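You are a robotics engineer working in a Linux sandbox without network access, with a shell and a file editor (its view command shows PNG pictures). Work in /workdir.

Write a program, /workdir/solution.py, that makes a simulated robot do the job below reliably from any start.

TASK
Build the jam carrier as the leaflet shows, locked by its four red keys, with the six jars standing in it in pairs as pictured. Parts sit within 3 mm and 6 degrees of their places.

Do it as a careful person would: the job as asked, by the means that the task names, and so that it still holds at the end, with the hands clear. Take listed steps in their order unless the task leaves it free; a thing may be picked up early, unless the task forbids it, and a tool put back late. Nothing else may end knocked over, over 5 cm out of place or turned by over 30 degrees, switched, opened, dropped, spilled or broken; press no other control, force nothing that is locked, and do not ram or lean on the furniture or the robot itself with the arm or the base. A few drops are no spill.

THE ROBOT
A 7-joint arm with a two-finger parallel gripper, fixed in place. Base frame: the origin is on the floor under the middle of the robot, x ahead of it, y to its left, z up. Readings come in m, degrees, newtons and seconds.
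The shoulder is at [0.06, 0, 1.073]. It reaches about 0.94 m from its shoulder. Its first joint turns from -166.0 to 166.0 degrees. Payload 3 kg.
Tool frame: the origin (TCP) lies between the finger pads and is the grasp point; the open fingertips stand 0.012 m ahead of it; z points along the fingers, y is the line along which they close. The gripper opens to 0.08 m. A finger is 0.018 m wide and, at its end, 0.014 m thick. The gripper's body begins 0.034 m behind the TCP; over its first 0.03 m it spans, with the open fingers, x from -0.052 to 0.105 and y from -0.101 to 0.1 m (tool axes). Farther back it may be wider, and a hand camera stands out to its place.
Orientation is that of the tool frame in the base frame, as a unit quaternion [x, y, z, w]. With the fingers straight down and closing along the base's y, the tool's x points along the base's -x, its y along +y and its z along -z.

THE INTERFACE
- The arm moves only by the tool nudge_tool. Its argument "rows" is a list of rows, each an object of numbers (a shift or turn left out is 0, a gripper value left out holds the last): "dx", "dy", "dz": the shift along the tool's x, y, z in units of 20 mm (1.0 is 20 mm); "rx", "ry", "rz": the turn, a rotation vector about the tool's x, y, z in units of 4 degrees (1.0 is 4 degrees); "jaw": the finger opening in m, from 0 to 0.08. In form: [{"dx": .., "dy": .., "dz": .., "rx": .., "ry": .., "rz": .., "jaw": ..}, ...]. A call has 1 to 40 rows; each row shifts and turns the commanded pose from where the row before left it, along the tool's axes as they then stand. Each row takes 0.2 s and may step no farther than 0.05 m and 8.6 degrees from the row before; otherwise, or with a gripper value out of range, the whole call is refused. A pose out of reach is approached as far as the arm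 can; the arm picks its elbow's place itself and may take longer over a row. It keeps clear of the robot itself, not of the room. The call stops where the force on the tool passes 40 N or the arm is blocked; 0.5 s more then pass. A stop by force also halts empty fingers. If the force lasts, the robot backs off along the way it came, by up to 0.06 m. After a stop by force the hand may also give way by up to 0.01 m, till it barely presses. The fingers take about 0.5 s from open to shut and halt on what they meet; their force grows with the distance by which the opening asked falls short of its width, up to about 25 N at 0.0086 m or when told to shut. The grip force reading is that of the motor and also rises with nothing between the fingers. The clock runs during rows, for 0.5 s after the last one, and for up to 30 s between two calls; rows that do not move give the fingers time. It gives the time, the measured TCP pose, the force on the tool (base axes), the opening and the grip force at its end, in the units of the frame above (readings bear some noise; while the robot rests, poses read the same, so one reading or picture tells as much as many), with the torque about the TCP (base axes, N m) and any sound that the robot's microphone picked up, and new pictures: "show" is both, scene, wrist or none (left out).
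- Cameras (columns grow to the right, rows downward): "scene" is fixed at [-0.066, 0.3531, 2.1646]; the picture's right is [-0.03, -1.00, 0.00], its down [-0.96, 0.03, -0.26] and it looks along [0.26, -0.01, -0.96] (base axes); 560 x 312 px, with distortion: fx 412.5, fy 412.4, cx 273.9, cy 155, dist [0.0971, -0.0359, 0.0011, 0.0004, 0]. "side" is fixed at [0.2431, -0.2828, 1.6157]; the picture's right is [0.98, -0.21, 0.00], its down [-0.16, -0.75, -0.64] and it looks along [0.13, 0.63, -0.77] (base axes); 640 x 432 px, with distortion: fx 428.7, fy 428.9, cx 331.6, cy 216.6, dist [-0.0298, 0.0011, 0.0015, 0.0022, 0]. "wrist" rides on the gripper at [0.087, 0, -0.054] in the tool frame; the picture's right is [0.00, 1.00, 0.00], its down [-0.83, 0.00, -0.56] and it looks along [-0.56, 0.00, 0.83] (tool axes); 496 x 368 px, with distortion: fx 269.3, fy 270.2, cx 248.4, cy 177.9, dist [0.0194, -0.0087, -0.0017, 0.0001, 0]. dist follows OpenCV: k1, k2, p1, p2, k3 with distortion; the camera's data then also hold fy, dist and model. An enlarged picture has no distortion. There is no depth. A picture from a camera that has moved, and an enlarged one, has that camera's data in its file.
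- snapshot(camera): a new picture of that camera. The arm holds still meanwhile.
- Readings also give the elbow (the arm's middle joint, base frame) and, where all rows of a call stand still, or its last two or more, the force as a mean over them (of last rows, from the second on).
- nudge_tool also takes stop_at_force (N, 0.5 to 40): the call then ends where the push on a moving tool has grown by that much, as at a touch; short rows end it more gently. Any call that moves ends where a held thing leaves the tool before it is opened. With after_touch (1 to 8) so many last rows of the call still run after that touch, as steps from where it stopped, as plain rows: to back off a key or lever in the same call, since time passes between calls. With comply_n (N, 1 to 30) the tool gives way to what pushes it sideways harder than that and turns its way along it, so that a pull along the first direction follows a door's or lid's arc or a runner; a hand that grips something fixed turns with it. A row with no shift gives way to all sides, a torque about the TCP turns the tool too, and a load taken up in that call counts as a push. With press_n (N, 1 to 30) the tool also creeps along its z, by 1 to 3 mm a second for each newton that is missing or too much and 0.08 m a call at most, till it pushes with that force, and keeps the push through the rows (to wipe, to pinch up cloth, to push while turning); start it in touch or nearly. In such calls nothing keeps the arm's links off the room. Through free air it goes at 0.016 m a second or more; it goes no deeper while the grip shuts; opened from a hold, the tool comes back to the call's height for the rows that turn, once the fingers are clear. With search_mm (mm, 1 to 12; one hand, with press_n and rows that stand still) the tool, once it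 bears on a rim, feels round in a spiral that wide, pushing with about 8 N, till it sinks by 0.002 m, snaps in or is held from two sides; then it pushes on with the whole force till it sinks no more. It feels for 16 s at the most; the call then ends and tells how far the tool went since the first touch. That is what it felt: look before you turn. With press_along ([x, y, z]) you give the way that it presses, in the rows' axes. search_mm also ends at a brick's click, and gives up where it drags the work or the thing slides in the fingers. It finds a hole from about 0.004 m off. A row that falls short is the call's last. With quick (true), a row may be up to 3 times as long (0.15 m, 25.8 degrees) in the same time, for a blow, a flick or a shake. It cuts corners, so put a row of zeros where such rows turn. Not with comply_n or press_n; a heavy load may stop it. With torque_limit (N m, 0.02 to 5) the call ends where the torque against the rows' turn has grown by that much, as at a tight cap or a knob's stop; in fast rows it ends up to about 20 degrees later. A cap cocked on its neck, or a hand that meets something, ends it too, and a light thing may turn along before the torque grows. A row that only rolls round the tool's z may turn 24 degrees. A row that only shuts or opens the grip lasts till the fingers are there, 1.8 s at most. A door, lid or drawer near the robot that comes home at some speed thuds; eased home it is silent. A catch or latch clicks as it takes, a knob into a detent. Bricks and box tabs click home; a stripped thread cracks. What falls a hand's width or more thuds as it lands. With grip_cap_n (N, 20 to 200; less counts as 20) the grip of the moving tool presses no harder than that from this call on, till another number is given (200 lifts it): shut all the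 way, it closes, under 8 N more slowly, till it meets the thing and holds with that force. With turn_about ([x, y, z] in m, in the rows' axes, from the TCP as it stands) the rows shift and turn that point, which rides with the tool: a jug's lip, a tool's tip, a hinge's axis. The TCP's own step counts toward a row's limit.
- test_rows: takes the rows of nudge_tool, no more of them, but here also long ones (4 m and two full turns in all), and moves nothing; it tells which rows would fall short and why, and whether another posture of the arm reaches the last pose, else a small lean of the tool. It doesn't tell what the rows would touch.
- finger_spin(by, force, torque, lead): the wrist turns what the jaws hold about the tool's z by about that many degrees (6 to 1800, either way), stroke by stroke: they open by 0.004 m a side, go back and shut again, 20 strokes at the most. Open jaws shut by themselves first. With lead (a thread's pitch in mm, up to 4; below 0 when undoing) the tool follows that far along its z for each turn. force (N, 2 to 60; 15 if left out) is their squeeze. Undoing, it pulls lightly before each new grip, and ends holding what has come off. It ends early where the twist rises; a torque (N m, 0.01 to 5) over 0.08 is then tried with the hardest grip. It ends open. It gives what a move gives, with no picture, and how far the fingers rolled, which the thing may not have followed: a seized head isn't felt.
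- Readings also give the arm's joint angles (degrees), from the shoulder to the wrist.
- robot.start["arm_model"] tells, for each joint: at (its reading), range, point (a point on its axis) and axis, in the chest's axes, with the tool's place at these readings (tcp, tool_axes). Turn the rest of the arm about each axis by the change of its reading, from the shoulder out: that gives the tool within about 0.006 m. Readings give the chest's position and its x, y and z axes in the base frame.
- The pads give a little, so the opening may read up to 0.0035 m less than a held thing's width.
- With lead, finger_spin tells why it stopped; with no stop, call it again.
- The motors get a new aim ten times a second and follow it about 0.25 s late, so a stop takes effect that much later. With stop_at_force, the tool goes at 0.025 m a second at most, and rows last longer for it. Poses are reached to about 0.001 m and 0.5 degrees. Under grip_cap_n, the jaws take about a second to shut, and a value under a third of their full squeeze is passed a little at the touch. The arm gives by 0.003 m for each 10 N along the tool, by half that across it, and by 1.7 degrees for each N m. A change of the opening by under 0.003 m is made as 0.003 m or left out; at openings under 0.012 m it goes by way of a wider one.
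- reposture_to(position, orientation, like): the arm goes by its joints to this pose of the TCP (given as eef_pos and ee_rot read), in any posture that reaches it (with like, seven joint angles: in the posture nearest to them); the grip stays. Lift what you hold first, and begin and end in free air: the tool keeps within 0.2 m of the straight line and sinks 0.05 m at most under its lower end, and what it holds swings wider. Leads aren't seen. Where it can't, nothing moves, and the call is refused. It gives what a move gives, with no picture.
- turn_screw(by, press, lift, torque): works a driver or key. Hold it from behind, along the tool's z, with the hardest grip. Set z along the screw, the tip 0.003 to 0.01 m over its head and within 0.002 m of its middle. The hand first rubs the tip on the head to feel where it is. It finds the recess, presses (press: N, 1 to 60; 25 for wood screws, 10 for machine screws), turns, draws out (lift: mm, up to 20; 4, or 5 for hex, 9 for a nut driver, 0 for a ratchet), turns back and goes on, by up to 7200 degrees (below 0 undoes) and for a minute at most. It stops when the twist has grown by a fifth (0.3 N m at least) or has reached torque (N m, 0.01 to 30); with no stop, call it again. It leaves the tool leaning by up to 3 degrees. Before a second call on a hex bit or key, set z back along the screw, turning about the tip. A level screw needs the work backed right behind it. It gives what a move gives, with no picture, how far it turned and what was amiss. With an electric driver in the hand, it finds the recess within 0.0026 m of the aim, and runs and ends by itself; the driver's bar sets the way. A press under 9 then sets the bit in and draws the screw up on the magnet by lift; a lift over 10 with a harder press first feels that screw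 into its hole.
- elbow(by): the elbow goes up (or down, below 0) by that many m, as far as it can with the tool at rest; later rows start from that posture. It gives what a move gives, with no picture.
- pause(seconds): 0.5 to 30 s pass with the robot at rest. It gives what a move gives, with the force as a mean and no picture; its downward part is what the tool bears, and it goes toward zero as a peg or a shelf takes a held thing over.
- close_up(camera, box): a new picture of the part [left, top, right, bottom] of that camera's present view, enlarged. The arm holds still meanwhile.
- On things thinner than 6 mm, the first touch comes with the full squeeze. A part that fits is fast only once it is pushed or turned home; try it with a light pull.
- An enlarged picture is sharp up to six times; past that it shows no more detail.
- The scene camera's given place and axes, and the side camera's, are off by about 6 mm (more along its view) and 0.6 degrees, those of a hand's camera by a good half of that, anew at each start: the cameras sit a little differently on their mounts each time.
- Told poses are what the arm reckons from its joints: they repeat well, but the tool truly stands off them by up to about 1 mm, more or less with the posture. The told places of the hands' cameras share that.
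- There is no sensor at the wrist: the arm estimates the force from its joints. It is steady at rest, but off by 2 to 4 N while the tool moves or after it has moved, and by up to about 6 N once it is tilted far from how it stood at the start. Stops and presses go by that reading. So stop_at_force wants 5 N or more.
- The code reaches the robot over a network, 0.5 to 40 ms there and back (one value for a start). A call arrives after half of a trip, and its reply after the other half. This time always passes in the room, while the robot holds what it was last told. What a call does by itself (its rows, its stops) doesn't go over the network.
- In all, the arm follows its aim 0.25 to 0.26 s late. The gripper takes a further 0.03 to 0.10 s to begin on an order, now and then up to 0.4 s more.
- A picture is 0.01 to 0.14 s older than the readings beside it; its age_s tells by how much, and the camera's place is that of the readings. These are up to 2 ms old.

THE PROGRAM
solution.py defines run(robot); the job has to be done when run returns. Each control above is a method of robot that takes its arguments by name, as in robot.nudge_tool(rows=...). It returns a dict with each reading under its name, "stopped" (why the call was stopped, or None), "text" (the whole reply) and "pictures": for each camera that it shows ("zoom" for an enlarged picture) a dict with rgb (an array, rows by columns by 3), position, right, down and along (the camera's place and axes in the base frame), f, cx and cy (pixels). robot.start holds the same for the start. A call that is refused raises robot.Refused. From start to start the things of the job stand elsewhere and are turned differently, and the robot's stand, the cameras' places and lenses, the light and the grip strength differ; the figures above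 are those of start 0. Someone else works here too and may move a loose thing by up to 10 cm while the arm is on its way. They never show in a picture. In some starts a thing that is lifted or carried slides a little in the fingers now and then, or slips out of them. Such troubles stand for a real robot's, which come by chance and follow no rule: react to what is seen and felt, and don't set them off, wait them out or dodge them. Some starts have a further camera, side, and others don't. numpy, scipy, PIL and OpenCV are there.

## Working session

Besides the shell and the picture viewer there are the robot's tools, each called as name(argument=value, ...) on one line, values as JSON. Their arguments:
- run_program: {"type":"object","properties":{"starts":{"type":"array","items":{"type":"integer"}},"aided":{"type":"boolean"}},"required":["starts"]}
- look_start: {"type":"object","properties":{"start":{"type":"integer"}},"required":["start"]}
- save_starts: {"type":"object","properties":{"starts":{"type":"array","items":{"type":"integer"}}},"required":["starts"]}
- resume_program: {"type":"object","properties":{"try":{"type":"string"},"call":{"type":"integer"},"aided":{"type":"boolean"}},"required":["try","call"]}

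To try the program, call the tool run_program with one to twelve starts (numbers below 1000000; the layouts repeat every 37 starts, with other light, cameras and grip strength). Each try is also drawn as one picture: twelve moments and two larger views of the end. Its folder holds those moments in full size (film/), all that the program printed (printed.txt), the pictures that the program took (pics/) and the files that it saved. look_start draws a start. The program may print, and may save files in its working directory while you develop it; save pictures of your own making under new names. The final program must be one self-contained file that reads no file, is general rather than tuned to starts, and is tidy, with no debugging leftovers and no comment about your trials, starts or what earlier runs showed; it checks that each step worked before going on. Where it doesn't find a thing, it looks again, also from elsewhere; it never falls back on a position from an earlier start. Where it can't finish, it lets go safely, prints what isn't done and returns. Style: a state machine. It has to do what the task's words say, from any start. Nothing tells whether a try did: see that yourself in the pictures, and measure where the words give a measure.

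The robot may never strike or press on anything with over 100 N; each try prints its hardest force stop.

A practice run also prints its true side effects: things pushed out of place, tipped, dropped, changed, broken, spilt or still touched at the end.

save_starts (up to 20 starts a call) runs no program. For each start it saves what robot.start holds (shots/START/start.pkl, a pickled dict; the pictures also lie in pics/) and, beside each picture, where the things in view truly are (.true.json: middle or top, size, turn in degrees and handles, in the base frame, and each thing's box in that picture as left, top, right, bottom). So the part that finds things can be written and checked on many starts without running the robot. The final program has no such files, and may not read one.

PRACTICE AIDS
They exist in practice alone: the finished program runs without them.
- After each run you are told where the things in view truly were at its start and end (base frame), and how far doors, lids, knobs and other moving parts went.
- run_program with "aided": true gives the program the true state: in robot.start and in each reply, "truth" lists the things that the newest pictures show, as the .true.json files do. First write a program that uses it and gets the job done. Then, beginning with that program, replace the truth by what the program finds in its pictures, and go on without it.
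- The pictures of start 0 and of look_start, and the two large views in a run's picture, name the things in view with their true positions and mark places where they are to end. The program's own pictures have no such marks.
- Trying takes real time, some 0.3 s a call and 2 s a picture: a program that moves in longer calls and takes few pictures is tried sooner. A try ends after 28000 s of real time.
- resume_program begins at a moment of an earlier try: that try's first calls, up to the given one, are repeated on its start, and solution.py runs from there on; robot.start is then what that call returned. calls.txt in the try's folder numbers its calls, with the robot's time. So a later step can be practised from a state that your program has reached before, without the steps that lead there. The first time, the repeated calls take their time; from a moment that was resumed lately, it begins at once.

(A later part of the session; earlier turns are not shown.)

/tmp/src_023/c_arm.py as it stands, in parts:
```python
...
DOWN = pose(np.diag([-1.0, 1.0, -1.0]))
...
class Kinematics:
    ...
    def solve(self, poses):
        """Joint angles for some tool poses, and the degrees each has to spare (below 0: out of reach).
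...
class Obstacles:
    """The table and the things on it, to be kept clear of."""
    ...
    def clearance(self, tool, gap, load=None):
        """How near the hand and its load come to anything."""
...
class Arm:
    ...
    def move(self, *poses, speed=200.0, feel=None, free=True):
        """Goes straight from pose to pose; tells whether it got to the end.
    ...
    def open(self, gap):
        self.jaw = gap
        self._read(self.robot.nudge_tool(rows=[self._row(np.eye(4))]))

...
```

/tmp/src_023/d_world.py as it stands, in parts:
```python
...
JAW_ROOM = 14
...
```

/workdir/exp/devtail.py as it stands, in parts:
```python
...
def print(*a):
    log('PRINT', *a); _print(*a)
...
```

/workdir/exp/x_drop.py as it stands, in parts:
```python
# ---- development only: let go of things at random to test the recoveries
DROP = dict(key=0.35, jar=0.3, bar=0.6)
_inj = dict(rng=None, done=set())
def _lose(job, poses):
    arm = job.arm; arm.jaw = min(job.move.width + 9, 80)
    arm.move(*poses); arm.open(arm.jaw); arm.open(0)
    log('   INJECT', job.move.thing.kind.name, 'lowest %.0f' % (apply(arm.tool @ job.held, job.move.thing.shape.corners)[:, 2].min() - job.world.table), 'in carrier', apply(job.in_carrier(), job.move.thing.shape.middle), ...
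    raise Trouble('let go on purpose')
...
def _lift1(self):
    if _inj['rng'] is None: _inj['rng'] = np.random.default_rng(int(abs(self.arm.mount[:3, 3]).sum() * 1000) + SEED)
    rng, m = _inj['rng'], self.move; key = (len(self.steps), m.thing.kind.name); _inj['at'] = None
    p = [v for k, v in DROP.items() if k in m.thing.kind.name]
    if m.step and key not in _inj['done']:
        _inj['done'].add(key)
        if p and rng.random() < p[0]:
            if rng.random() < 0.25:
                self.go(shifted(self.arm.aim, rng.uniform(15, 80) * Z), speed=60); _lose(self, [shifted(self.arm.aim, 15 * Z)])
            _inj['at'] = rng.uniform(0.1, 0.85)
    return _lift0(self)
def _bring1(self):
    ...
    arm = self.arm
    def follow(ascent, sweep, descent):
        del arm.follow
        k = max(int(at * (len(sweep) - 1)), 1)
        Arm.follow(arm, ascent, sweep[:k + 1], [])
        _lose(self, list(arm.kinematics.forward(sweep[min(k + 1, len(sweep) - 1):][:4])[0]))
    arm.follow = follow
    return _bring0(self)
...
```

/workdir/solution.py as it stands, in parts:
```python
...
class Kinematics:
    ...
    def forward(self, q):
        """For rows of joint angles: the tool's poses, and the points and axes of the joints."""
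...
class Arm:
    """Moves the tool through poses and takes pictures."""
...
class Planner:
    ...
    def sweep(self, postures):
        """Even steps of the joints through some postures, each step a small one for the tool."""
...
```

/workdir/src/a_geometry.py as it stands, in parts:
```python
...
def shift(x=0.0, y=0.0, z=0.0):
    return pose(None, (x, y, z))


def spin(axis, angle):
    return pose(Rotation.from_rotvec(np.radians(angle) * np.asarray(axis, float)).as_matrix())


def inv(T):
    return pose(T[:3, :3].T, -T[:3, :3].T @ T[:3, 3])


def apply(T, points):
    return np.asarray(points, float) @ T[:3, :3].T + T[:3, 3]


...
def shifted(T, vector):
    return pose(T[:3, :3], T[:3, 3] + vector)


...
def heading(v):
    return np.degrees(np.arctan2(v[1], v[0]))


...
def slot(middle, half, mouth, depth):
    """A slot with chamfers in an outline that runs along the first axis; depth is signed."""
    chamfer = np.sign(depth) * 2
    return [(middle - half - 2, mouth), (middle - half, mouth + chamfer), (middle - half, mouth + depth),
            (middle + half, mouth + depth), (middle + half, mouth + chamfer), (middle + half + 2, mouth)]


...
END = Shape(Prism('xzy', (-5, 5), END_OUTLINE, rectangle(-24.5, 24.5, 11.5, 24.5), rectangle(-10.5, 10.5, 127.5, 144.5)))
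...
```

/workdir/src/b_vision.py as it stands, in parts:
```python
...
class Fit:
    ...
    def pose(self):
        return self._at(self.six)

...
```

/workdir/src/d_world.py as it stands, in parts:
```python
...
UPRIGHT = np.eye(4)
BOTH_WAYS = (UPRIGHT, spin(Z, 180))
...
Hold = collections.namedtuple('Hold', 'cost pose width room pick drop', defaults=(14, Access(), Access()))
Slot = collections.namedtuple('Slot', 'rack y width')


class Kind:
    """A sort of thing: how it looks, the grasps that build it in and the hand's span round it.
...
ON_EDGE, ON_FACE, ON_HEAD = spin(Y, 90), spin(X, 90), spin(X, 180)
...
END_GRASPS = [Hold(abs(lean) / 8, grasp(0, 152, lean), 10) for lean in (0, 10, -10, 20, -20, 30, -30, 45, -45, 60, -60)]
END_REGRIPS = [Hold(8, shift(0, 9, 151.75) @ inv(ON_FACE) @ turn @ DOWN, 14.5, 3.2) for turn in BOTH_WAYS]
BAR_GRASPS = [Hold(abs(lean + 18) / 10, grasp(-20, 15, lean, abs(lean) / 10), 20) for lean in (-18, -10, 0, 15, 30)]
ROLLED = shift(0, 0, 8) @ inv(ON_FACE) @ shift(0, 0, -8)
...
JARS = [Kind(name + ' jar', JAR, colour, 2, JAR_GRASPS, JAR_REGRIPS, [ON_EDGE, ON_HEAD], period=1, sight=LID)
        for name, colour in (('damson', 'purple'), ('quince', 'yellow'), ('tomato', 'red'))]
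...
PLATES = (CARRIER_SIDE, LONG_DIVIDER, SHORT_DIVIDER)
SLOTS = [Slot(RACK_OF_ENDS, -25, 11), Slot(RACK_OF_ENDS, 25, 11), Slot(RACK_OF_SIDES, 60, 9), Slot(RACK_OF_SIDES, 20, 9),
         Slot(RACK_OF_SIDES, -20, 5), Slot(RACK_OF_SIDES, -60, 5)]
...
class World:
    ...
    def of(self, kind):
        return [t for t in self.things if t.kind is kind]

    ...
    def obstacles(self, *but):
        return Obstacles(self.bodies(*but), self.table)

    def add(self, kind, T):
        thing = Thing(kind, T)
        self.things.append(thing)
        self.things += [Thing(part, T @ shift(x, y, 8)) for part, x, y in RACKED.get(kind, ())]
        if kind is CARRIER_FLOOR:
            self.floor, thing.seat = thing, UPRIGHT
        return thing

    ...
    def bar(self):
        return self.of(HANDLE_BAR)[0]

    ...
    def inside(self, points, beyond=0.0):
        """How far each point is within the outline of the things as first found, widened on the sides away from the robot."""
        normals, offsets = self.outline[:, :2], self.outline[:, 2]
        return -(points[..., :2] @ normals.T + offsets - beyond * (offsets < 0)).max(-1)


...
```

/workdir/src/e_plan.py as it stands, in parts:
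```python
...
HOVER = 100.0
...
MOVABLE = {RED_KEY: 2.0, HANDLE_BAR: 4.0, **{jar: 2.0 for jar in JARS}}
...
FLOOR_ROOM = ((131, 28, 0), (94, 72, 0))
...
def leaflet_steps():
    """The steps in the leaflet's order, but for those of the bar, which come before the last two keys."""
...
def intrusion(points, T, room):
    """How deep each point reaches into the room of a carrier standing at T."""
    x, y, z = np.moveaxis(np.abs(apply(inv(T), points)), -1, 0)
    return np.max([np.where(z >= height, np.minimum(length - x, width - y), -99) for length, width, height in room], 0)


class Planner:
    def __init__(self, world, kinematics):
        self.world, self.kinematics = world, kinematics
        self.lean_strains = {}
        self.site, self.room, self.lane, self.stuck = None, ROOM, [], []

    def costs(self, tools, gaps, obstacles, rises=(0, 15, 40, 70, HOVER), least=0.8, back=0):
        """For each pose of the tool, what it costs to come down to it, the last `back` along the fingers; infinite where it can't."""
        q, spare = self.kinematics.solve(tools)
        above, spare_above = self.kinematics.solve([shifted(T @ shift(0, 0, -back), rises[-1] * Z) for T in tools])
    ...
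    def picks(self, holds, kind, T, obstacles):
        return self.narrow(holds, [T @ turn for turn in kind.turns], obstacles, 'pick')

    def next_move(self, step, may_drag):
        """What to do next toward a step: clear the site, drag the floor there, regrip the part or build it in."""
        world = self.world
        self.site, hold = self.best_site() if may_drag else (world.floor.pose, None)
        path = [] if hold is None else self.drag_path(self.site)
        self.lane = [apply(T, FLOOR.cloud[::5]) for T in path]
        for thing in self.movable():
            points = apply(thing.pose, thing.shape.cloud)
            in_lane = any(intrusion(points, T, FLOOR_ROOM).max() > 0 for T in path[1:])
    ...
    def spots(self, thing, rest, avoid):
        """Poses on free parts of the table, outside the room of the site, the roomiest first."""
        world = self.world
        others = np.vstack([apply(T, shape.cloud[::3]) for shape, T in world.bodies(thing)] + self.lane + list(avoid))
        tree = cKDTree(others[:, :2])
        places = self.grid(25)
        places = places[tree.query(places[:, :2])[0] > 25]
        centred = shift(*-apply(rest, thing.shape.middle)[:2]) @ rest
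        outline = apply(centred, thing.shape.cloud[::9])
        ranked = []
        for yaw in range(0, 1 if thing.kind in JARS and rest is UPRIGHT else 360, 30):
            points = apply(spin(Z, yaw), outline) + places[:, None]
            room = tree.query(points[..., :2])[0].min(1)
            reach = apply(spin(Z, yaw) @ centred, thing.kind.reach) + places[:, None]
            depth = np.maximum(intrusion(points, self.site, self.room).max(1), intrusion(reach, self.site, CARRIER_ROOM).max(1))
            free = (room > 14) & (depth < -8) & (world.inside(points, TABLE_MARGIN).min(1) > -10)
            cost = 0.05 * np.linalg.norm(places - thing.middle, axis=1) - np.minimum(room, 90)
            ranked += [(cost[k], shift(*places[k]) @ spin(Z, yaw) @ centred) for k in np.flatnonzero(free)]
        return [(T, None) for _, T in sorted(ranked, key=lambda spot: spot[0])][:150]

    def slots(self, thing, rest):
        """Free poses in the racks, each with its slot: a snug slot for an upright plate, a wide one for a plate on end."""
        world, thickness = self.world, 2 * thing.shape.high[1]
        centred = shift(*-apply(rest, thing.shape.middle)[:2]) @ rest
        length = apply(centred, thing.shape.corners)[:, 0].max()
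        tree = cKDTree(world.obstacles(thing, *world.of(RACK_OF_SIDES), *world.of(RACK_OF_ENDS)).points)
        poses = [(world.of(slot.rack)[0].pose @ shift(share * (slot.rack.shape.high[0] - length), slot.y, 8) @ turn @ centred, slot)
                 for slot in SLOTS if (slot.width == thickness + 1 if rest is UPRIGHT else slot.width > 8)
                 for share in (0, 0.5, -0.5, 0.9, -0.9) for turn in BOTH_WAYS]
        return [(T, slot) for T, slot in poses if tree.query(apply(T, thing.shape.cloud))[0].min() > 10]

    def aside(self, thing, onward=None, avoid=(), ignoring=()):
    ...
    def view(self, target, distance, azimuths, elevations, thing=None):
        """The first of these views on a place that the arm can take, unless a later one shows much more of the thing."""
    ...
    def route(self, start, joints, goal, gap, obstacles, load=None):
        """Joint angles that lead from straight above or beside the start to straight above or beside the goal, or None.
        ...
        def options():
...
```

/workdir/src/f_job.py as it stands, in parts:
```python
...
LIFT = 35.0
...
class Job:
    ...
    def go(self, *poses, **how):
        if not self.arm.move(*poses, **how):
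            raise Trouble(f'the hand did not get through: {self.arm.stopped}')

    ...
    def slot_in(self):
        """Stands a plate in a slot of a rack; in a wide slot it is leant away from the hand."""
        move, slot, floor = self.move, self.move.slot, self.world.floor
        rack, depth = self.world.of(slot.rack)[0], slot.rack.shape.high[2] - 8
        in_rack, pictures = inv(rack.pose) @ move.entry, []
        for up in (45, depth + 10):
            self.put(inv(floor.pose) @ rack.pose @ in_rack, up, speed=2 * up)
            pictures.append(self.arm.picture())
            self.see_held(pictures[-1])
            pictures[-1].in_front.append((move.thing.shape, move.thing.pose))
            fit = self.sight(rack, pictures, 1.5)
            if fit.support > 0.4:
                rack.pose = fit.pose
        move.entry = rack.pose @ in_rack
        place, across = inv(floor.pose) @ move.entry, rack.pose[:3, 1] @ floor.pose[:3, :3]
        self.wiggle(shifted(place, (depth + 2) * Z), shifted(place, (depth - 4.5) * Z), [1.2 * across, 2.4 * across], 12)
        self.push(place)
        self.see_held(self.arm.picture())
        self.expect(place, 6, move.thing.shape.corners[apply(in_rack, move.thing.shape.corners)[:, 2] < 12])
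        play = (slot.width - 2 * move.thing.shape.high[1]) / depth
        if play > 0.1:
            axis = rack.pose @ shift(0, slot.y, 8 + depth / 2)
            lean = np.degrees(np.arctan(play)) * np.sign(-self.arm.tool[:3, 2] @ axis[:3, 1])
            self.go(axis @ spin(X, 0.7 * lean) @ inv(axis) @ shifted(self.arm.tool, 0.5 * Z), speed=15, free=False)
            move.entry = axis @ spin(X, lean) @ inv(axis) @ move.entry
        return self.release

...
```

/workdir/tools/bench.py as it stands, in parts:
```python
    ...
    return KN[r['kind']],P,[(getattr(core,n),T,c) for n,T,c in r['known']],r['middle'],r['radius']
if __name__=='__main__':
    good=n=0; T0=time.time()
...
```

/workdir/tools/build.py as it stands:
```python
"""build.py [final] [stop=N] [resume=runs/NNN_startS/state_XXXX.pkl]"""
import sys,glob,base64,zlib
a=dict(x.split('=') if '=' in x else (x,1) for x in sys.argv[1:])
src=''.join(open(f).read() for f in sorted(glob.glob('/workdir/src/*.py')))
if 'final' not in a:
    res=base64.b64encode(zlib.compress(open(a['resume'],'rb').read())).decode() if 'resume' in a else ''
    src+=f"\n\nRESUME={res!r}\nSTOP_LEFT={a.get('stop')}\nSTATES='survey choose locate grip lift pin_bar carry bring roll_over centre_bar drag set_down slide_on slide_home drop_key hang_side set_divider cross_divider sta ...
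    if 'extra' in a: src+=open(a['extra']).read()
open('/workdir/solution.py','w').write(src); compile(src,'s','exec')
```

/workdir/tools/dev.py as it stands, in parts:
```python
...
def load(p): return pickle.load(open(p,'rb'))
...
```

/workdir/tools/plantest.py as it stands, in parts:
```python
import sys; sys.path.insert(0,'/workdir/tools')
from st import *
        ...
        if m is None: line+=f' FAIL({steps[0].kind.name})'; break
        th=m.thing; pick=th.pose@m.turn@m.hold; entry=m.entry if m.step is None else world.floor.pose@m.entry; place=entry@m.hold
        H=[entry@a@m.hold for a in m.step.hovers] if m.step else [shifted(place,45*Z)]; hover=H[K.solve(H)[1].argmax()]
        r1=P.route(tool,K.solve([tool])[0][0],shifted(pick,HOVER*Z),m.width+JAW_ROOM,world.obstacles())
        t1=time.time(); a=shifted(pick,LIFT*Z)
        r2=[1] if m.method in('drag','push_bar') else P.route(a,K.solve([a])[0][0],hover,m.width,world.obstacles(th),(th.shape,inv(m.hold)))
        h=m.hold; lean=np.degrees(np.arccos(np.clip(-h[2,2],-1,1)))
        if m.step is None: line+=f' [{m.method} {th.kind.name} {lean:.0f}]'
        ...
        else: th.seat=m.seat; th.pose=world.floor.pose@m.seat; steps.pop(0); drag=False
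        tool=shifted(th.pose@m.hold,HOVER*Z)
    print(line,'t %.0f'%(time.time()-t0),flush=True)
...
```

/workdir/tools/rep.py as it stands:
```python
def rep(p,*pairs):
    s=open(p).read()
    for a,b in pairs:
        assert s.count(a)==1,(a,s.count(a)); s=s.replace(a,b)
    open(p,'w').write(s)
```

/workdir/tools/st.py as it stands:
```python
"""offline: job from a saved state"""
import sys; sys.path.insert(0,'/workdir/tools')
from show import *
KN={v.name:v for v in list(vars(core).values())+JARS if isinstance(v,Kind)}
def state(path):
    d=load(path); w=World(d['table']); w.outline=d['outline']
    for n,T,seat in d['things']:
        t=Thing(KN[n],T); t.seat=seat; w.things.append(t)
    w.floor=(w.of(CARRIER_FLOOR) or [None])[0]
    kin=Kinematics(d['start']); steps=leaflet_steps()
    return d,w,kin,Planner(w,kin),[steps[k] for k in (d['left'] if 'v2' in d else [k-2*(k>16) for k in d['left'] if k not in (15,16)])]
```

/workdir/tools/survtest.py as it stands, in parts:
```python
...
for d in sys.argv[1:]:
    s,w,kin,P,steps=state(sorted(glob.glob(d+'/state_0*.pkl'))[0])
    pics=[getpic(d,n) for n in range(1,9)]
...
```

```bash
cd /workdir && python - <<'E'
import sys; sys.path.insert(0,'/workdir/tools')
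from rep import rep
rep('tools/plantest.py',
("pick=th.pose@m.turn@m.hold; entry=m.entry if m.step is None else world.floor.pose@m.entry; place=entry@m.hold","h=m.hold.pose; pick=th.pose@th.kind.turns[m.hold.pick.number]@h; entry=m.entry if m.step is None else world.floor.pose@m.entry; place=entry@h"),
("entry@a@m.hold for","entry@a@h for"),("m.width+JAW_ROOM","m.width+m.hold.room"),("inv(m.hold)","inv(h)"),("h=m.hold; lean","lean"),("th.pose@m.hold,HOVER","th.pose@h,HOVER"))
E
cat > tools/chain.py <<'E'
"""chain.py KINDWORD N [seed]: drops a part offline along its way and lets the planner bring it home"""
import sys; sys.path.insert(0,'/workdir/tools')
from st import *
def states(word):
    out=[]
    for run in sorted(glob.glob('runs/023_start*')):
        seen=set()
        for f in sorted(glob.glob(run+'/state_0*.pkl'))[::-1]:
            d=load(f); left=tuple(d['left'])
            if left and left not in seen and not d['may_drag']:
                seen.add(left)
                if word in leaflet_steps()[left[0]].kind.name: out.append(f)
    return out
def fall(w,th,place,rest,yaw):
    T=shift(*place[:2],w.table)@spin(Z,yaw)@shift(*-apply(rest,th.shape.middle)[:2])@rest
    P=w.obstacles(th).points; tree=cKDTree(P[:,:2]); C=apply(T,th.shape.cloud)
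    under=np.unique(np.concatenate([[]]+[np.array(i) for i in tree.query_ball_point(C[::4,:2],3)])).astype(int)
    if not len(under): return T,'table'
    top=P[under,2].max()-w.table
    if top<30 and top>20:
        S=P[under][P[under,2]>w.table+top-1][:,:2]
        try: ok=(ConvexHull(S).equations@np.r_[apply(T,th.shape.middle)[:2],1]).max()<-2
        except Exception: ok=False
        if ok: return shifted(T,top*Z),'on%.0f'%top
    return None,None
def chain(w,P,K,step,verbose=False):
    line=''; tool=None
    for n in range(7):
        m=P.next_move(step,False)
        if m is None: return False,line+' FAIL'
        th=m.thing; h=m.hold.pose; pick=th.pose@th.kind.turns[m.hold.pick.number]@h
        entry=m.entry if m.step is None else w.floor.pose@m.entry; place=entry@h
        H=[entry@a@h for a in m.step.hovers] if m.step else [shifted(place,45*Z)]; hover=H[K.solve(H)[1].argmax()]
        if tool is None: tool=P.view(th.middle,300,[heading(th.middle)+a for a in (0,40,-40,80)],(58,70))
        r1=tool is None or P.route(tool,K.solve([tool])[0][0],shifted(pick@shift(0,0,-m.hold.pick.back),HOVER*Z),m.width+m.hold.room,w.obstacles())
        a=shifted(pick,LIFT*Z); r2=P.route(a,K.solve([a])[0][0],hover,m.width,w.obstacles(th),(th.shape,inv(h)))
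        tilt=lambda T:np.degrees(np.arccos(np.clip(-T[2,2],-1,1)))
        line+=' [%s %s w%.0f %.0f%s>%.0f%s%s]'%(m.method,th.kind.name.split()[0],m.width,tilt(pick),'b'*bool(m.hold.pick.back),tilt(place),'b'*bool(m.hold.drop.back),' s%d'%m.slot.width if m.slot else '')
        if r1 is None or r2 is None: return False,line+' ROUTE%d'%(1 if r1 is None else 2)
        if m.step: return True,line
        th.pose=m.entry
        if m.slot:
            rack=w.of(m.slot.rack)[0]; depth=rack.shape.high[2]-8; play=(m.slot.width-2*th.shape.high[1])/depth
            if play>0.1:
                axis=rack.pose@shift(0,m.slot.y,8+depth/2); lean=np.degrees(np.arctan(play))*np.sign(-place[:3,2]@axis[:3,1]); th.pose=axis@spin(X,lean)@inv(axis)@m.entry
        tool=shifted(place@shift(0,0,-m.hold.drop.back),HOVER*Z)
    return False,line+' LOOP'
if __name__=='__main__':
    word,N=sys.argv[1],int(sys.argv[2]); rng=np.random.default_rng(int(sys.argv[3]) if len(sys.argv)>3 else 0); S=states(word); good=n=0
    while n<N:
        f=S[rng.integers(len(S))]; d,w,K,P,steps=state(f); step=steps[0]
        if step.method=='pin_bar' and w.bar.seat is None: continue
        loose=[t for t in w.of(step.kind) if t.seat is None]; th=loose[rng.integers(len(loose))]
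        for other in loose:
            if other is not th: other.kind=Kind('fixed',other.shape,'wood')
        for k in range(30):
            s=rng.uniform(0,1); place=th.middle*(1-s)+w.floor.middle*s+rng.normal(size=3)*45
            rests=th.kind.rests[1:] if th.kind not in PLATES else th.kind.rests[2:]
            rest=rests[rng.integers(len(rests))]@th.kind.turns[rng.integers(len(th.kind.turns))]
            if th.kind in JARS: rest=th.kind.rests[1]
            T,where=fall(w,th,place,rest,heading(th.pose[:3,0])+rng.normal()*40+180*rng.integers(2))
            if T is not None and w.inside(place,60)>0: break
        else: continue
        th.pose=T; t=time.time(); pickle.dump((f,w.things.index(th),T),open('/tmp/chain_%s_%d.pkl'%(word,n),'wb'))
        ok,line=chain(w,P,K,step); good+=ok; n+=1
        print(n-1,f[9:-4].replace('/state',''),where,'r%.0f'%np.linalg.norm((T[:3,3]-K.shoulder)[:2]),line,'%.0fs'%(time.time()-t),flush=True)
    print(good,'of',n)
E
export OMP_NUM_THREADS=1; (timeout 550 python tools/chain.py end 16 > /tmp/c_end.txt 2>&1; ) & (sleep 3; timeout 550 python tools/chain.py side 16 > /tmp/c_side.txt 2>&1 ) ; wait; cat /tmp/c_end.txt /tmp/c_side.txt
```

```text
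0 start7_0072 on24 r582  [set_down end w14 0>90b] [slide_on end w10 0>0] 3s
1 start15_0074 on25 r620  [set_down end w14 0>90b] [slide_on end w10 0>0] 2s
2 start8_0117 on24 r576  [set_down end w14 0>90b] [slide_on end w10 0>0] 3s
3 start14_0067 on24 r525  FAIL 1s
4 start7_0072 on24 r535  [set_down end w14 0>90b] [slide_on end w10 0>0] 3s
5 start11_0082 on24 r464  [set_down end w14 0>90b] [slide_on end w10 0>0] 3s
6 start7_0072 on24 r640  [set_down end w14 0>90b] [slide_on end w10 0>0] 3s
7 start8_0117 on24 r479  [set_down end w14 0>90b] [slide_on end w10 0>0] 4s
8 start10_0104 on25 r635  FAIL 29s
9 start16_0134 on25 r654  FAIL 1s
10 start7_0072 on24 r610  [set_down end w14 0>90b] [slide_on end w10 0>0] 3s
11 start8_0083 on24 r408  [set_down end w14 0>90b] [slide_on end w10 0>0] 4s
12 start14_0102 on23 r576  FAIL 2s
13 start8_0117 on24 r638  [set_down end w14 0>90b] [slide_on end w10 0>0] 3s
14 start8_0083 on24 r630  [set_down end w14 0>90b] [slide_on end w10 0>0] 3s
15 start8_0083 on24 r532  [set_down end w14 0>90b] [slide_on end w10 0>0] 4s
12 of 16
0 start10_0302 on22 r622  [slot_in side w46 20>70 s11] [slot_in side w8 75b>15 s9] [hang_side side w8 0>0] 5s
1 start11_0261 table r397  [slot_in side w46 20>70 s11] [hang_side side w8 90b>0] 4s
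2 start15_0263 on22 r748  [slot_in side w46 20>70 s11] [slot_in side w46 41>50 s11] [slot_in side w46 41>50 s11] [slot_in side w46 41>50 s11] [slot_in side w46 41>50 s11] [slot_in side w46 41>50 s11] [slot_in side w46 41>50 s11] LOOP 17s
3 start7_0209 table r491  [slot_in side w46 20>110 s11] [hang_side side w8 75b>15] 4s
4 start8_0256 on21 r594  [slot_in side w46 0>90 s9] [hang_side side w8 90>0] 6s
5 start7_0248 on22 r525  [slot_in side w46 20>70 s11] [hang_side side w8 75b>15] 4s
6 start16_0258 on25 r643  [set_down damson w45 0>0] [slot_in side w46 40>50 s9] [hang_side side w8 90>0] 16s
7 start8_0256 on21 r565  [slot_in side w46 20>70 s9] [hang_side side w8 90>0] 6s
8 start10_0302 on22 r595  [slot_in side w46 40>50 s11] [slot_in side w8 60b>30 s9] [hang_side side w8 0>0] 6s
9 start7_0248 on22 r532  [slot_in side w46 40>50 s11] [hang_side side w8 75b>15] 4s
10 start15_0232 on22 r687  [slot_in side w46 20>70 s11] [slot_in side w46 41>50 s11] [slot_in side w46 41>50 s11] [slot_in side w46 41>50 s11] [slot_in side w46 41>50 s11] [slot_in side w46 41>50 s11] [slot_in side w46 41>50 s11] LOOP 16s
11 start16_0258 table r605  [slot_in side w46 20>70 s11] [slot_in side w8 75b>15 s9] [hang_side side w8 0>0] 5s
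12 start10_0302 on22 r670  [slot_in side w46 40>50 s11] [slot_in side w8 75b>15 s9] [hang_side side w8 0>0] 5s
13 start15_0232 on29 r789  [slot_in side w46 40>50 s11] [slot_in side w46 41>50 s11] [slot_in side w46 41>50 s11] [slot_in side w46 41>50 s11] [slot_in side w46 41>50 s11] [slot_in side w46 41>50 s11] [slot_in side w46 41>50 s11] LOOP 15s
14 start10_0271 on29 r775  [slot_in side w46 20>70 s11] [slot_in side w8 75b>15 s9] [hang_side side w8 0>0] 5s
15 start8_0225 on28 r720  [slot_in side w46 40>50 s11] [hang_side side w8 90b>0] 4s
13 of 16
```

```bash
cd /workdir && cat > /tmp/d1.py <<'E'
import sys; sys.path.insert(0,'/workdir/tools')
from chain import *
def case(word,n):
    f,i,T=load('/tmp/chain_%s_%d.pkl'%(word,n)); d,w,K,P,steps=state(f); th=w.things[i]; th.pose=T
    for o in w.of(th.kind):
        if o is not th and o.seat is None: o.kind=Kind('fixed',o.shape,'wood')
    P.site=w.floor.pose; P.room=steps[0].room
    return w,K,P,steps[0],th
if __name__=='__main__':
  for n in (3,8,9,12):
    w,K,P,step,th=case('end',n)
    print(n,'picks',len(P.picks(END_REGRIPS,th.kind,th.pose,w.obstacles())),'spots',len(P.spots(th,UPRIGHT,())))
    for h in END_REGRIPS:
        for turn in th.kind.turns:
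            T=th.pose@turn@h.pose
            if T[2,2]<0: print('   clear %.1f'%w.obstacles().clearance(T,17.7),'self %.1f'%Obstacles([(END,th.pose)],0).clearance(T,17.7),'spare',K.solve([T])[1],'r',np.linalg.norm((T[:3,3]-K.shoulder)[:2]).round())
  w,K,P,step,th=case('side',2)
  m=P.next_move(step,False); th.pose=m.entry; place=m.entry@m.hold.pose
  for lean in (0,8.5):
    rack=w.of(m.slot.rack)[0]; axis=rack.pose@shift(0,m.slot.y,18); th.pose=axis@spin(X,lean*np.sign(-place[:3,2]@axis[:3,1]))@inv(axis)@m.entry
    pk=P.picks(th.kind.grasps+th.kind.regrips,th.kind,th.pose,w.obstacles())
    print(lean,th.stance,'r',np.linalg.norm((th.middle-K.shoulder)[:2]),[(round(h.cost,1),h.width,h.pose[:3,3].round().tolist(),round(np.degrees(np.arctan2(-h.pose[0,2],-h.pose[2,2])))) for h in pk if h.width<10])
E
OMP_NUM_THREADS=1 python /tmp/d1.py
```

```text
3 picks 0 spots 150
   clear -0.3 self 1.2 spare [53.47] r 674.0
   clear -0.3 self 1.2 spare [38.04] r 674.0
8 picks 2 spots 10
   clear 1.2 self 1.2 spare [30.61] r 771.0
   clear 1.2 self 1.2 spare [30.59] r 771.0
9 picks 0 spots 75
   clear 0.1 self 1.2 spare [7.03] r 799.0
   clear 0.1 self 1.2 spare [7.] r 799.0
12 picks 0 spots 150
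   clear -14.0 self 1.2 spare [44.4] r 531.0
   clear -14.0 self 1.2 spare [38.55] r 531.0
0 1 r 833.8312773881539 [(np.float64(2.3), np.float64(8.0), [-33.0, 0.0, 38.0], -15), (np.float64(3.7), np.float64(8.0), [0.0, 0.0, 41.0], 30), (np.float64(4.2), np.float64(8.0), [34.0, 0.0, 41.0], 30), (np.float64(4.7), np.float64(8.0), [79.0, 0.0, 41.0], 45), (np.float64(5.0), np.float64(8.0), [79.0, 0.0, 41.0], 30), (np.float64(5.4), np.float64(8.0), [-34.0, 0.0, 41.0], 30), (np.float64(6.1), np.float64(8.0), [-34.0, 0.0, 41.0], -20), (np.float64(6.9), np.float64(8.0), [-79.0, 0.0, 41.0], -20)]
8.5 1 r 847.835853119645 []
```

```bash
cd /workdir && cat > /tmp/e2.py <<'E'
import sys; sys.path.insert(0,'/workdir/tools')
from rep import rep
rep('src/d_world.py',
("END_REGRIPS = [Hold(8, shift(0, 9, 151.75) @ inv(ON_FACE) @ turn @ DOWN, 14.5, 3.2) for turn in BOTH_WAYS]\n",
 "END_REGRIPS = [Hold(y, shift(0, y, 151.75) @ inv(ON_FACE) @ turn @ DOWN, 14.5, 3.2) for y in (8.5, 11) for turn in BOTH_WAYS]\n"),
("Slot = collections.namedtuple('Slot', 'rack y width')\n","Slot = collections.namedtuple('Slot', 'rack y width lean', defaults=[0])\n"))
rep('src/e_plan.py',
('''        """Free poses in the racks, each with its slot: a snug slot for an upright plate, a wide one for a plate on end."""
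''','''        """Free poses in the racks, each with its slot: a snug one for an upright plate, a wide one for a plate leaning on end."""
'''),
('''        poses = [(world.of(slot.rack)[0].pose @ shift(share * (slot.rack.shape.high[0] - length), slot.y, 8) @ turn @ centred, slot)
                 for slot in SLOTS if (slot.width == thickness + 1 if rest is UPRIGHT else slot.width > 8)
                 for share in (0, 0.5, -0.5, 0.9, -0.9) for turn in BOTH_WAYS]
        return [(T, slot) for T, slot in poses if tree.query(apply(T, thing.shape.cloud))[0].min() > 10]
''','''        options = []
        for slot in SLOTS:
            (half, _, top), play = slot.rack.shape.high, slot.width - thickness
            for sense in ([0] * int(play == 1)) if rest is UPRIGHT else [1, -1] * int(slot.width > 8):
                leaning = slot._replace(lean=sense * np.degrees(np.arctan(play / (top - 8))))
                for share, turn in itertools.product((0, 0.5, -0.5, 0.9, -0.9), BOTH_WAYS):
                    T = world.of(slot.rack)[0].pose @ leant(leaning) @ shift(share * (half - length), slot.y, 8) @ turn @ centred
                    far = np.linalg.norm((T[:3, 3] - self.kinematics.shoulder)[:2])
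                    if tree.query(apply(T, thing.shape.cloud[::3]))[0].min() > 10:
                        options.append((abs(share) - min(play, 3) + max(far - 700, 0) / 60, T, leaning))
        return [(T, slot) for _, T, slot in sorted(options, key=lambda option: option[0])]
'''),
("class Planner:\n",'''def leant(slot, share=1.0):
    """The turn, in the rack's frame, that takes a plate from standing straight in a slot to leaning in it."""
    axis = shift(0, slot.y, (8 + slot.rack.shape.high[2]) / 2)
    return axis @ spin(X, share * slot.lean) @ inv(axis)


class Planner:
'''),
("intrusion(points, self.site, self.room).max(1), intrusion(reach","intrusion(points, self.site, needed).max(1), intrusion(reach"),
("        ranked = []\n","        needed, ranked = self.room if thing.kind in MOVABLE else FLOOR_ROOM, []\n"))
rep('src/f_job.py',
('''in a wide slot it is leant away from the hand."""''','''then leans it most of the way to where it will rest."""'''),
("        in_rack, pictures = inv(rack.pose) @ move.entry, []\n","        in_rack, pictures = leant(slot, -1) @ inv(rack.pose) @ move.entry, []\n"),
('''        move.entry = rack.pose @ in_rack
        place, across = inv(floor.pose) @ move.entry, rack.pose[:3, 1] @ floor.pose[:3, :3]
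''','''        move.entry = rack.pose @ leant(slot) @ in_rack
        place, across = inv(floor.pose) @ rack.pose @ in_rack, rack.pose[:3, 1] @ floor.pose[:3, :3]
'''),
('''        play = (slot.width - 2 * move.thing.shape.high[1]) / depth
        if play > 0.1:
            axis = rack.pose @ shift(0, slot.y, 8 + depth / 2)
            lean = np.degrees(np.arctan(play)) * np.sign(-self.arm.tool[:3, 2] @ axis[:3, 1])
            self.go(axis @ spin(X, 0.7 * lean) @ inv(axis) @ shifted(self.arm.tool, 0.5 * Z), speed=15, free=False)
            move.entry = axis @ spin(X, lean) @ inv(axis) @ move.entry
''','''        self.go(rack.pose @ leant(slot, 0.7) @ inv(rack.pose) @ shifted(self.arm.tool, 0.5 * Z), speed=15, free=False)
'''),
("a slot of a rack; then leans","a slot of a rack and leans"))
rep('tools/chain.py',('''        if m.slot:
            rack=w.of(m.slot.rack)[0]; depth=rack.shape.high[2]-8; play=(m.slot.width-2*th.shape.high[1])/depth
            if play>0.1:
                axis=rack.pose@shift(0,m.slot.y,8+depth/2); lean=np.degrees(np.arctan(play))*np.sign(-place[:3,2]@axis[:3,1]); th.pose=axis@spin(X,lean)@inv(axis)@m.entry
''',''))
E
python /tmp/e2.py; export OMP_NUM_THREADS=1; (timeout 550 python tools/chain.py end 16 > /tmp/c_end.txt 2>&1; timeout 400 python tools/chain.py long 12 > /tmp/c_long.txt 2>&1 ) & (sleep 3; timeout 250 python tools/chain.py side 16 > /tmp/c_side.txt 2>&1; timeout 300 python tools/chain.py short 14 > /tmp/c_short.txt 2>&1 ) ; wait; grep -h "FAIL\|LOOP\|ROUTE\| of \|rror" /tmp/c_end.txt /tmp/c_side.txt; cat /tmp/c_long.txt /tmp/c_short.txt
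```

```text
3 start14_0067 on24 r525  FAIL 2s
9 start16_0134 on25 r654  FAIL 2s
12 start14_0102 on23 r576  FAIL 3s
13 of 16
16 of 16
0 start7_0279 on22 r529  [slot_in long w42 20>89 s11] [slot_in long w4 71b>20 s5] [set_divider long w4 0>0] 5s
1 start16_0320 on23 r673  [slot_in long w42 20>50 s9] [slot_in long w4 62b>30 s5] [set_divider long w4 0>0] 4s
2 start8_0295 on21 r529  [slot_in long w42 20>50 s9] [slot_in long w4 62b>30 s5] [set_divider long w4 0>0] 5s
3 start8_0295 on21 r571  [slot_in long w42 20>50 s9] [slot_in long w4 62b>30 s5] [set_divider long w4 0>0] 5s
4 start10_0333 table r588  FAIL 13s
5 start14_0321 on23 r502  [slot_in long w42 20>50 s9] [slot_in long w4 62b>30 s5] [set_divider long w4 0>0] 5s
6 start10_0333 on22 r554  [slot_in long w42 20>50 s9] [slot_in long w4 62b>30 s5] [set_divider long w4 0>0] 5s
7 start10_0333 on22 r585  [slot_in long w42 20>50 s9] [slot_in long w4 62b>30 s5] [set_divider long w4 0>0] 5s
8 start14_0321 on23 r574  [slot_in long w42 40>30 s9] [slot_in long w4 62b>30 s5] [set_divider long w4 0>0] 5s
9 start8_0295 on21 r585  [slot_in long w42 20>50 s9] [slot_in long w4 62b>30 s5] [set_divider long w4 0>0] 5s
10 start16_0320 table r660  [slot_in long w42 0>110 s9] [slot_in long w4 62b>30 s5] [set_divider long w4 0>0] 4s
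11 start16_0320 table r643  [slot_in long w42 0>110 s9] [slot_in long w4 62b>30 s5] [set_divider long w4 0>0] 4s
11 of 12
0 start7_0308 table r457  [slot_in short w36 0>71 s11] [cross_divider short w4 44b>50] 3s
1 start14_0350 table r464  [slot_in short w36 0>70 s9] [cross_divider short w4 44b>50] 3s
2 start8_0341 on21 r573  [slot_in short w36 40>31 s11] [cross_divider short w4 44b>50] 3s
3 start14_0380 on23 r501  [slot_in short w36 0>70 s9] [cross_divider short w4 44b>50] 3s
4 start7_0338 on22 r578  [slot_in short w36 20>51 s11] [cross_divider short w4 44b>50] 3s
5 start8_0376 on21 r502  [slot_in short w36 20>51 s11] [cross_divider short w4 47>46] 3s
6 start7_0338 on22 r584  [slot_in short w36 20>89 s11] [cross_divider short w4 44b>50] 3s
7 start15_0360 on22 r693  [slot_in short w36 40>31 s9] [cross_divider short w4 44b>50] 3s
8 start14_0380 on23 r525  [slot_in short w36 20>89 s11] [cross_divider short w4 44b>50] 3s
9 start10_0362 on22 r719  [slot_in short w36 0>70 s9] [cross_divider short w4 44b>50] 3s
10 start8_0376 on21 r512  [slot_in short w36 20>51 s11] [cross_divider short w4 44b>50] 3s
11 start15_0329 table r549  [slot_in short w36 20>50 s9] [cross_divider short w4 55>38] 3s
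12 start7_0308 table r431  [slot_in short w36 40>31 s11] [cross_divider short w4 44b>50] 3s
13 start15_0329 on22 r633  FAIL 15s
13 of 14
```

```bash
cd /workdir && python - <<'E'
import sys; sys.path.insert(0,'/workdir/tools')
from rep import rep
rep('exp/x_drop.py',
('''    def follow(ascent, sweep, descent):
        del arm.follow
        k = max(int(at * (len(sweep) - 1)), 1)
        Arm.follow(arm, ascent, sweep[:k + 1], [])
        _lose(self, list(arm.kinematics.forward(sweep[min(k + 1, len(sweep) - 1):][:4])[0]))
''','''    def follow(sweep, goal):
        del arm.follow
        k = max(int(at * (len(sweep) - 1)), 1); T = arm.kinematics.forward(sweep)[0]
        Arm.follow(arm, sweep[:k + 1], T[k])
        _lose(self, list(T[min(k + 1, len(sweep) - 1):][:3]))
'''),("rng.uniform(15, 80) * Z","rng.uniform(5, 25) * Z"),("rng.uniform(0.1, 0.85)","rng.uniform(0.1, 0.95)"),
("DROP = dict(key=0.35, jar=0.3, bar=0.6)","DROP = dict(end=0.35, side=0.4, divider=0.35)"))
E
python tools/build.py resume=runs/023_start7/state_0602.pkl && python -c "import runpy; runpy.run_path('solution.py')"
```

```text
(no output)
```

resume_program(try="023_start7", call=602, aided=true)

```text
start 7: the program ran to its end; ended at 957 s after 119 calls; force stops 0; side effects: none; picture: runs/024_start7/film.png
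truly, at the start (base frame, m): carrier floor middle [0.298, 0.382, 0.752], turned 152.0 degrees; carrier end middle [0.179, 0.654, 0.827], turned -33.0 degrees; carrier side middle [0.052, 0.597, 0.771], turned -50.0 degrees; short divider middle [-0.055, 0.599, 0.766], turned -50.0 degrees; carrier end middle [0.206, 0.696, 0.827], turned -33.0 degrees; carrier side middle [0.083, 0.623, 0.771], turned -50.0 degrees; short divider middle [0.037, 0.491, 0.766], turned -50.0 degrees; long divider middle [0.022, 0.571, 0.769], turned -50.0 degrees; handle bar middle [0.175, 0.313, 0.748], turned -47.0 degrees; wooden key middle [0.368, 0.128, 0.759], turned -105.0 degrees; wooden key middle [0.368, 0.207, 0.759], turned 94.0 degrees; wooden key middle [0.449, 0.005, 0.759], turned -124.0 degrees; wooden key middle [0.56, -0.026, 0.759], turned -142.0 degrees; damson jam jar middle [0.625, 0.218, 0.777], turned 132.0 degrees; damson jam jar middle [0.471, 0.231, 0.777], turned 94.0 degrees; quince jam jar middle [0.58, 0.068, 0.777], turned 63.0 degrees
truly, at the end (base frame, m): carrier floor middle [0.379, 0.441, 0.752], turned 103.0 degrees; carrier end middle [0.357, 0.533, 0.819], turned -167.0 degrees; carrier side middle [0.441, 0.455, 0.787], turned 103.0 degrees; short divider middle [0.372, 0.471, 0.782], turned -167.0 degrees; carrier end middle [0.4, 0.348, 0.819], turned 13.0 degrees; carrier side middle [0.316, 0.427, 0.787], turned -77.0 degrees; short divider middle [0.385, 0.411, 0.782], turned -167.0 degrees; long divider middle [0.378, 0.442, 0.779], turned -77.0 degrees; handle bar middle [0.379, 0.44, 0.876], turned -77.0 degrees; wooden key middle [0.404, 0.334, 0.883], turned -77.0 degrees; wooden key middle [0.403, 0.335, 0.763], turned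 103.0 degrees; wooden key middle [0.354, 0.547, 0.763], turned -77.0 degrees; wooden key middle [0.355, 0.546, 0.882], turned -77.0 degrees; damson jam jar middle [0.333, 0.494, 0.801], turned 50.0 degrees; damson jam jar middle [0.395, 0.509, 0.801], turned -96.0 degrees; quince jam jar middle [0.347, 0.434, 0.801], turned 170.0 degrees
steps left 0 troubles 0
```

```bash
cd /workdir && sed -n 1,45p runs/024_start7/log.txt | cut -c1-170; python - <<'E'
import pickle
for n in (185,186,187,188,189):
    r=pickle.load(open(f'/workdir/runs/024_start7/p{n}.pkl','rb'))
    print(n,[ (t['name'],{k:v for k,v in t.items() if k not in('name','box','size')}) for t in r['truth'] or [] if 'bar' in t['name'] or 'end' in t['name']])
E
python tools/build.py extra=exp/x_drop.py stop=8 && python -c "import runpy; runpy.run_path('solution.py')"
```

```text
== choose left 2 call 602 t 0 cpu 1 mb 93 q [38. -21. 1. 140. 0. 60. -47.]
== locate bar call 602 t 0 cpu 1 mb 98 q [38. -21. 1. 140. 0. 60. -47.]
fit sight BAR [186] six [-0.7 -0.7 -0.2 0. 0.1 -0.] sup 0.85 n 163
fit sight BAR [186] six [1.2 1. 0.1 -0. -0. -0.1] sup 0.43 n 155
fit sight BAR [186, 187] six [0.7 -0.1 -0.4 0. 0.2 0.] sup 0.83 n 298
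fit sight BAR [186, 187] six [-1.5 -1.8 0.2 0. -0. -0.1] sup 0.44 n 285
== grip bar call 608 t 792.3 cpu 1 mb 137 q [44. 12. 9. 130. -6. 40. -46.]
move grip True err [0.1 1. 0.3] ang 0.20 F [-0.9 0.2 2.] gap 34.3
closed 19.0 F [1.3 0.3 2.]
== push_bar bar call 610 t 795.9 cpu 1 mb 137 q [44. 15. 9. 130. -7. 37. -45.]
move go True err [-0.2 -0.2 -0.4] ang 0.38 F [0.5 -0.1 1.2] gap 19.0 part-seat [87.1 -0.2 -0.1 0.3 -0.3 -0.]
move go True err [-0.9 -0.1 -0.7] ang 0.26 F [1.2 -0.7 1.] gap 19.0 part-seat [45.1 -0.1 -0.5 0.2 -0.2 0.]
fit see_held BAR [188] six [-0.2 -0. 0.8 -0. 0.4 0.2] sup 0.88 n 142
fit see_carrier group [188] six [-0.1 -0.3 0. -0. -0. 0.2] sup 0.84 n 154
move go True err [-0.2 -0.1 -1.] ang 0.57 F [-1.3 1.7 2.6] gap 19.0 part-seat [38.9 -0.4 -0.4 0.1 -0.5 -0.3]
move go True err [0.2 -0.5 0.] ang 0.30 F [-1.1 -0.9 4.1] gap 19.0 part-seat [28.1 -0.7 -0.3 0.1 0.3 -0.1]
move push True err [-0.4 -0.4 0.3] ang 0.26 F [1.9 -1.6 3.9] gap 19.0 part-seat [-3.9 -0.6 0.3 0.2 0. -0.2]
move go True err [-0.7 -0.7 0.] ang 0.24 F [-1.5 0.3 3.5] gap 19.0 part-seat [1.3 -0.9 -0.1 0.1 0.1 -0.2]
move go True err [-1.1 -0.6 0.3] ang 0.18 F [1.8 -0.5 3.1] gap 19.0 part-seat [-2.4 -0.7 0.2 0.1 0.1 -0.1]
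move go True err [-0.4 -0.4 0.2] ang 0.18 F [1. -0. 4.1] gap 19.0 part-seat [-0.4 -0.5 0.1 0.1 0.1 -0.1]
== release bar call 620 t 816.6 cpu 2 mb 143 q [50. 23. 10. 118. -6. 40. -40.]
== verify bar call 624 t 820.2 cpu 2 mb 143 q [48. 13. 12. 115. -3. 52. -41.]
fit see_carrier group [190, 191, 189] six [-0.4 0.1 0.2 0.1 0. -0.1] sup 0.74 n 400
fit see_bar BAR [190, 191] six [1.1 0.5 -0.4 -0.5 -0.1 0.2] sup 0.79 n 222
fit see_bar BAR [190, 191] six [0.9 0.4 -0.4 -0.5 -0.2 0.3] sup 0.80 n 218
fit see_bar BAR [190, 191] six [-1. -0.8 -0.2 0.5 0.1 0.2] sup 0.80 n 221
RESULT bar True [-1.1 -0.5 135.6]
== choose left 2 call 629 t 827.8 cpu 3 mb 144 q [48. -10. -0. 130. -0. 60. -46.]
== locate key call 629 t 827.8 cpu 3 mb 144 q [48. -10. -0. 130. -0. 60. -46.]
fit sight KEY [193] six [-0.1 0.5 -1.1 -0.2 -0.3 -0.] sup 0.91 n 166
fit sight KEY [193] six [-0.5 0.5 -0.8 -0. -0.2 -0.8] sup 0.62 n 184
fit sight KEY [193, 194] six [0.3 0.1 -0.3 -0.1 -0.4 -0.] sup 0.90 n 344
fit sight KEY [193, 194] six [-0.4 0. 0.3 0. 0.2 -1.] sup 0.56 n 379
== grip key call 637 t 837.0 cpu 3 mb 150 q [-19. 39. 26. 108. -36. 77. -191.]
move grip True err [-0.6 0. 0.7] ang 0.21 F [-1.3 -0.2 0.1] gap 30.3
closed 15.0 F [-1.4 0.6 2.7]
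== lift key call 639 t 839.7 cpu 3 mb 150 q [-18. 42. 25. 107. -38. 75. -189.]
move lift True err [-0.1 -0.4 -0.6] ang 0.15 F [-1.7 -1.2 0.2] gap 15.0 part-seat [605.1 71.8 -89.9 -0.3 -0.5 -64.1]
== carry key call 640 t 841.9 cpu 3 mb 150 q [-19. 38. 26. 108. -36. 77. -191.]
fit see_held KEY [195] six [-0.2 0.1 -0.4 -0.1 0.1 0.] sup 0.86 n 117
== bring key call 641 t 841.9 cpu 3 mb 150 q [-19. 38. 26. 108. -36. 77. -191.]
== pin_bar key call 653 t 853.0 cpu 4 mb 150 q [38. 55. 52. 69. -52. 112. -195.]
fit see_held KEY [196] six [-0.1 -0. 0.1 -0. 0.1 0.] sup 0.92 n 86
fit see_carrier group [196] six [-0.3 0. 0.5 0.1 -0. 0.1] sup 0.78 n 247
fit pin_bar BAR [196] six [-1.7 -0.3 -0.5 -0. 0. -0.2] sup 0.86 n 88
185 [('carrier end', {'centre': [0.358, 0.534, 0.819], 'yaw': -167.0, 'tilt': 0, 'foot_top_z': [0.74, 0.899]}), ('carrier end', {'centre': [0.4, 0.35, 0.82], 'yaw': 13.0, 'tilt': 2, 'foot_top_z': [0.74, 0.899]}), ('handle bar', {'centre': [0.399, 0.352, 0.876], 'yaw': -77.0, 'tilt': 2, 'foot_top_z': [0.863, 0.888]})]
186 [('carrier end', {'centre': [0.358, 0.534, 0.819], 'yaw': -167.0, 'tilt': 0, 'foot_top_z': [0.74, 0.899]}), ('carrier end', {'centre': [0.4, 0.35, 0.82], 'yaw': 13.0, 'tilt': 2, 'foot_top_z': [0.74, 0.899]}), ('handle bar', {'centre': [0.399, 0.352, 0.876], 'yaw': -77.0, 'tilt': 2, 'foot_top_z': [0.863, 0.888]})]
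187 [('carrier end', {'centre': [0.358, 0.534, 0.819], 'yaw': -167.0, 'tilt': 0, 'foot_top_z': [0.74, 0.899]}), ('carrier end', {'centre': [0.4, 0.35, 0.82], 'yaw': 13.0, 'tilt': 2, 'foot_top_z': [0.74, 0.899]}), ('handle bar', {'centre': [0.399, 0.352, 0.876], 'yaw': -77.0, 'tilt': 2, 'foot_top_z': [0.863, 0.888]})]
188 [('carrier end', {'centre': [0.358, 0.534, 0.819], 'yaw': -167.0, 'tilt': 0, 'foot_top_z': [0.74, 0.899]}), ('carrier end', {'centre': [0.399, 0.351, 0.82], 'yaw': 13.0, 'tilt': 3, 'foot_top_z': [0.74, 0.899]}), ('handle bar', {'centre': [0.388, 0.398, 0.875], 'yaw': -77.0, 'tilt': 0, 'foot_top_z': [0.866, 0.884]})]
189 [('carrier end', {'centre': [0.357, 0.534, 0.82], 'yaw': -167.0, 'tilt': 1, 'foot_top_z': [0.74, 0.899]}), ('carrier end', {'centre': [0.4, 0.349, 0.82], 'yaw': 13.0, 'tilt': 1, 'foot_top_z': [0.74, 0.899]}), ('handle bar', {'centre': [0.378, 0.442, 0.876], 'yaw': -77.0, 'tilt': 0, 'foot_top_z': [0.868, 0.884]})]
```

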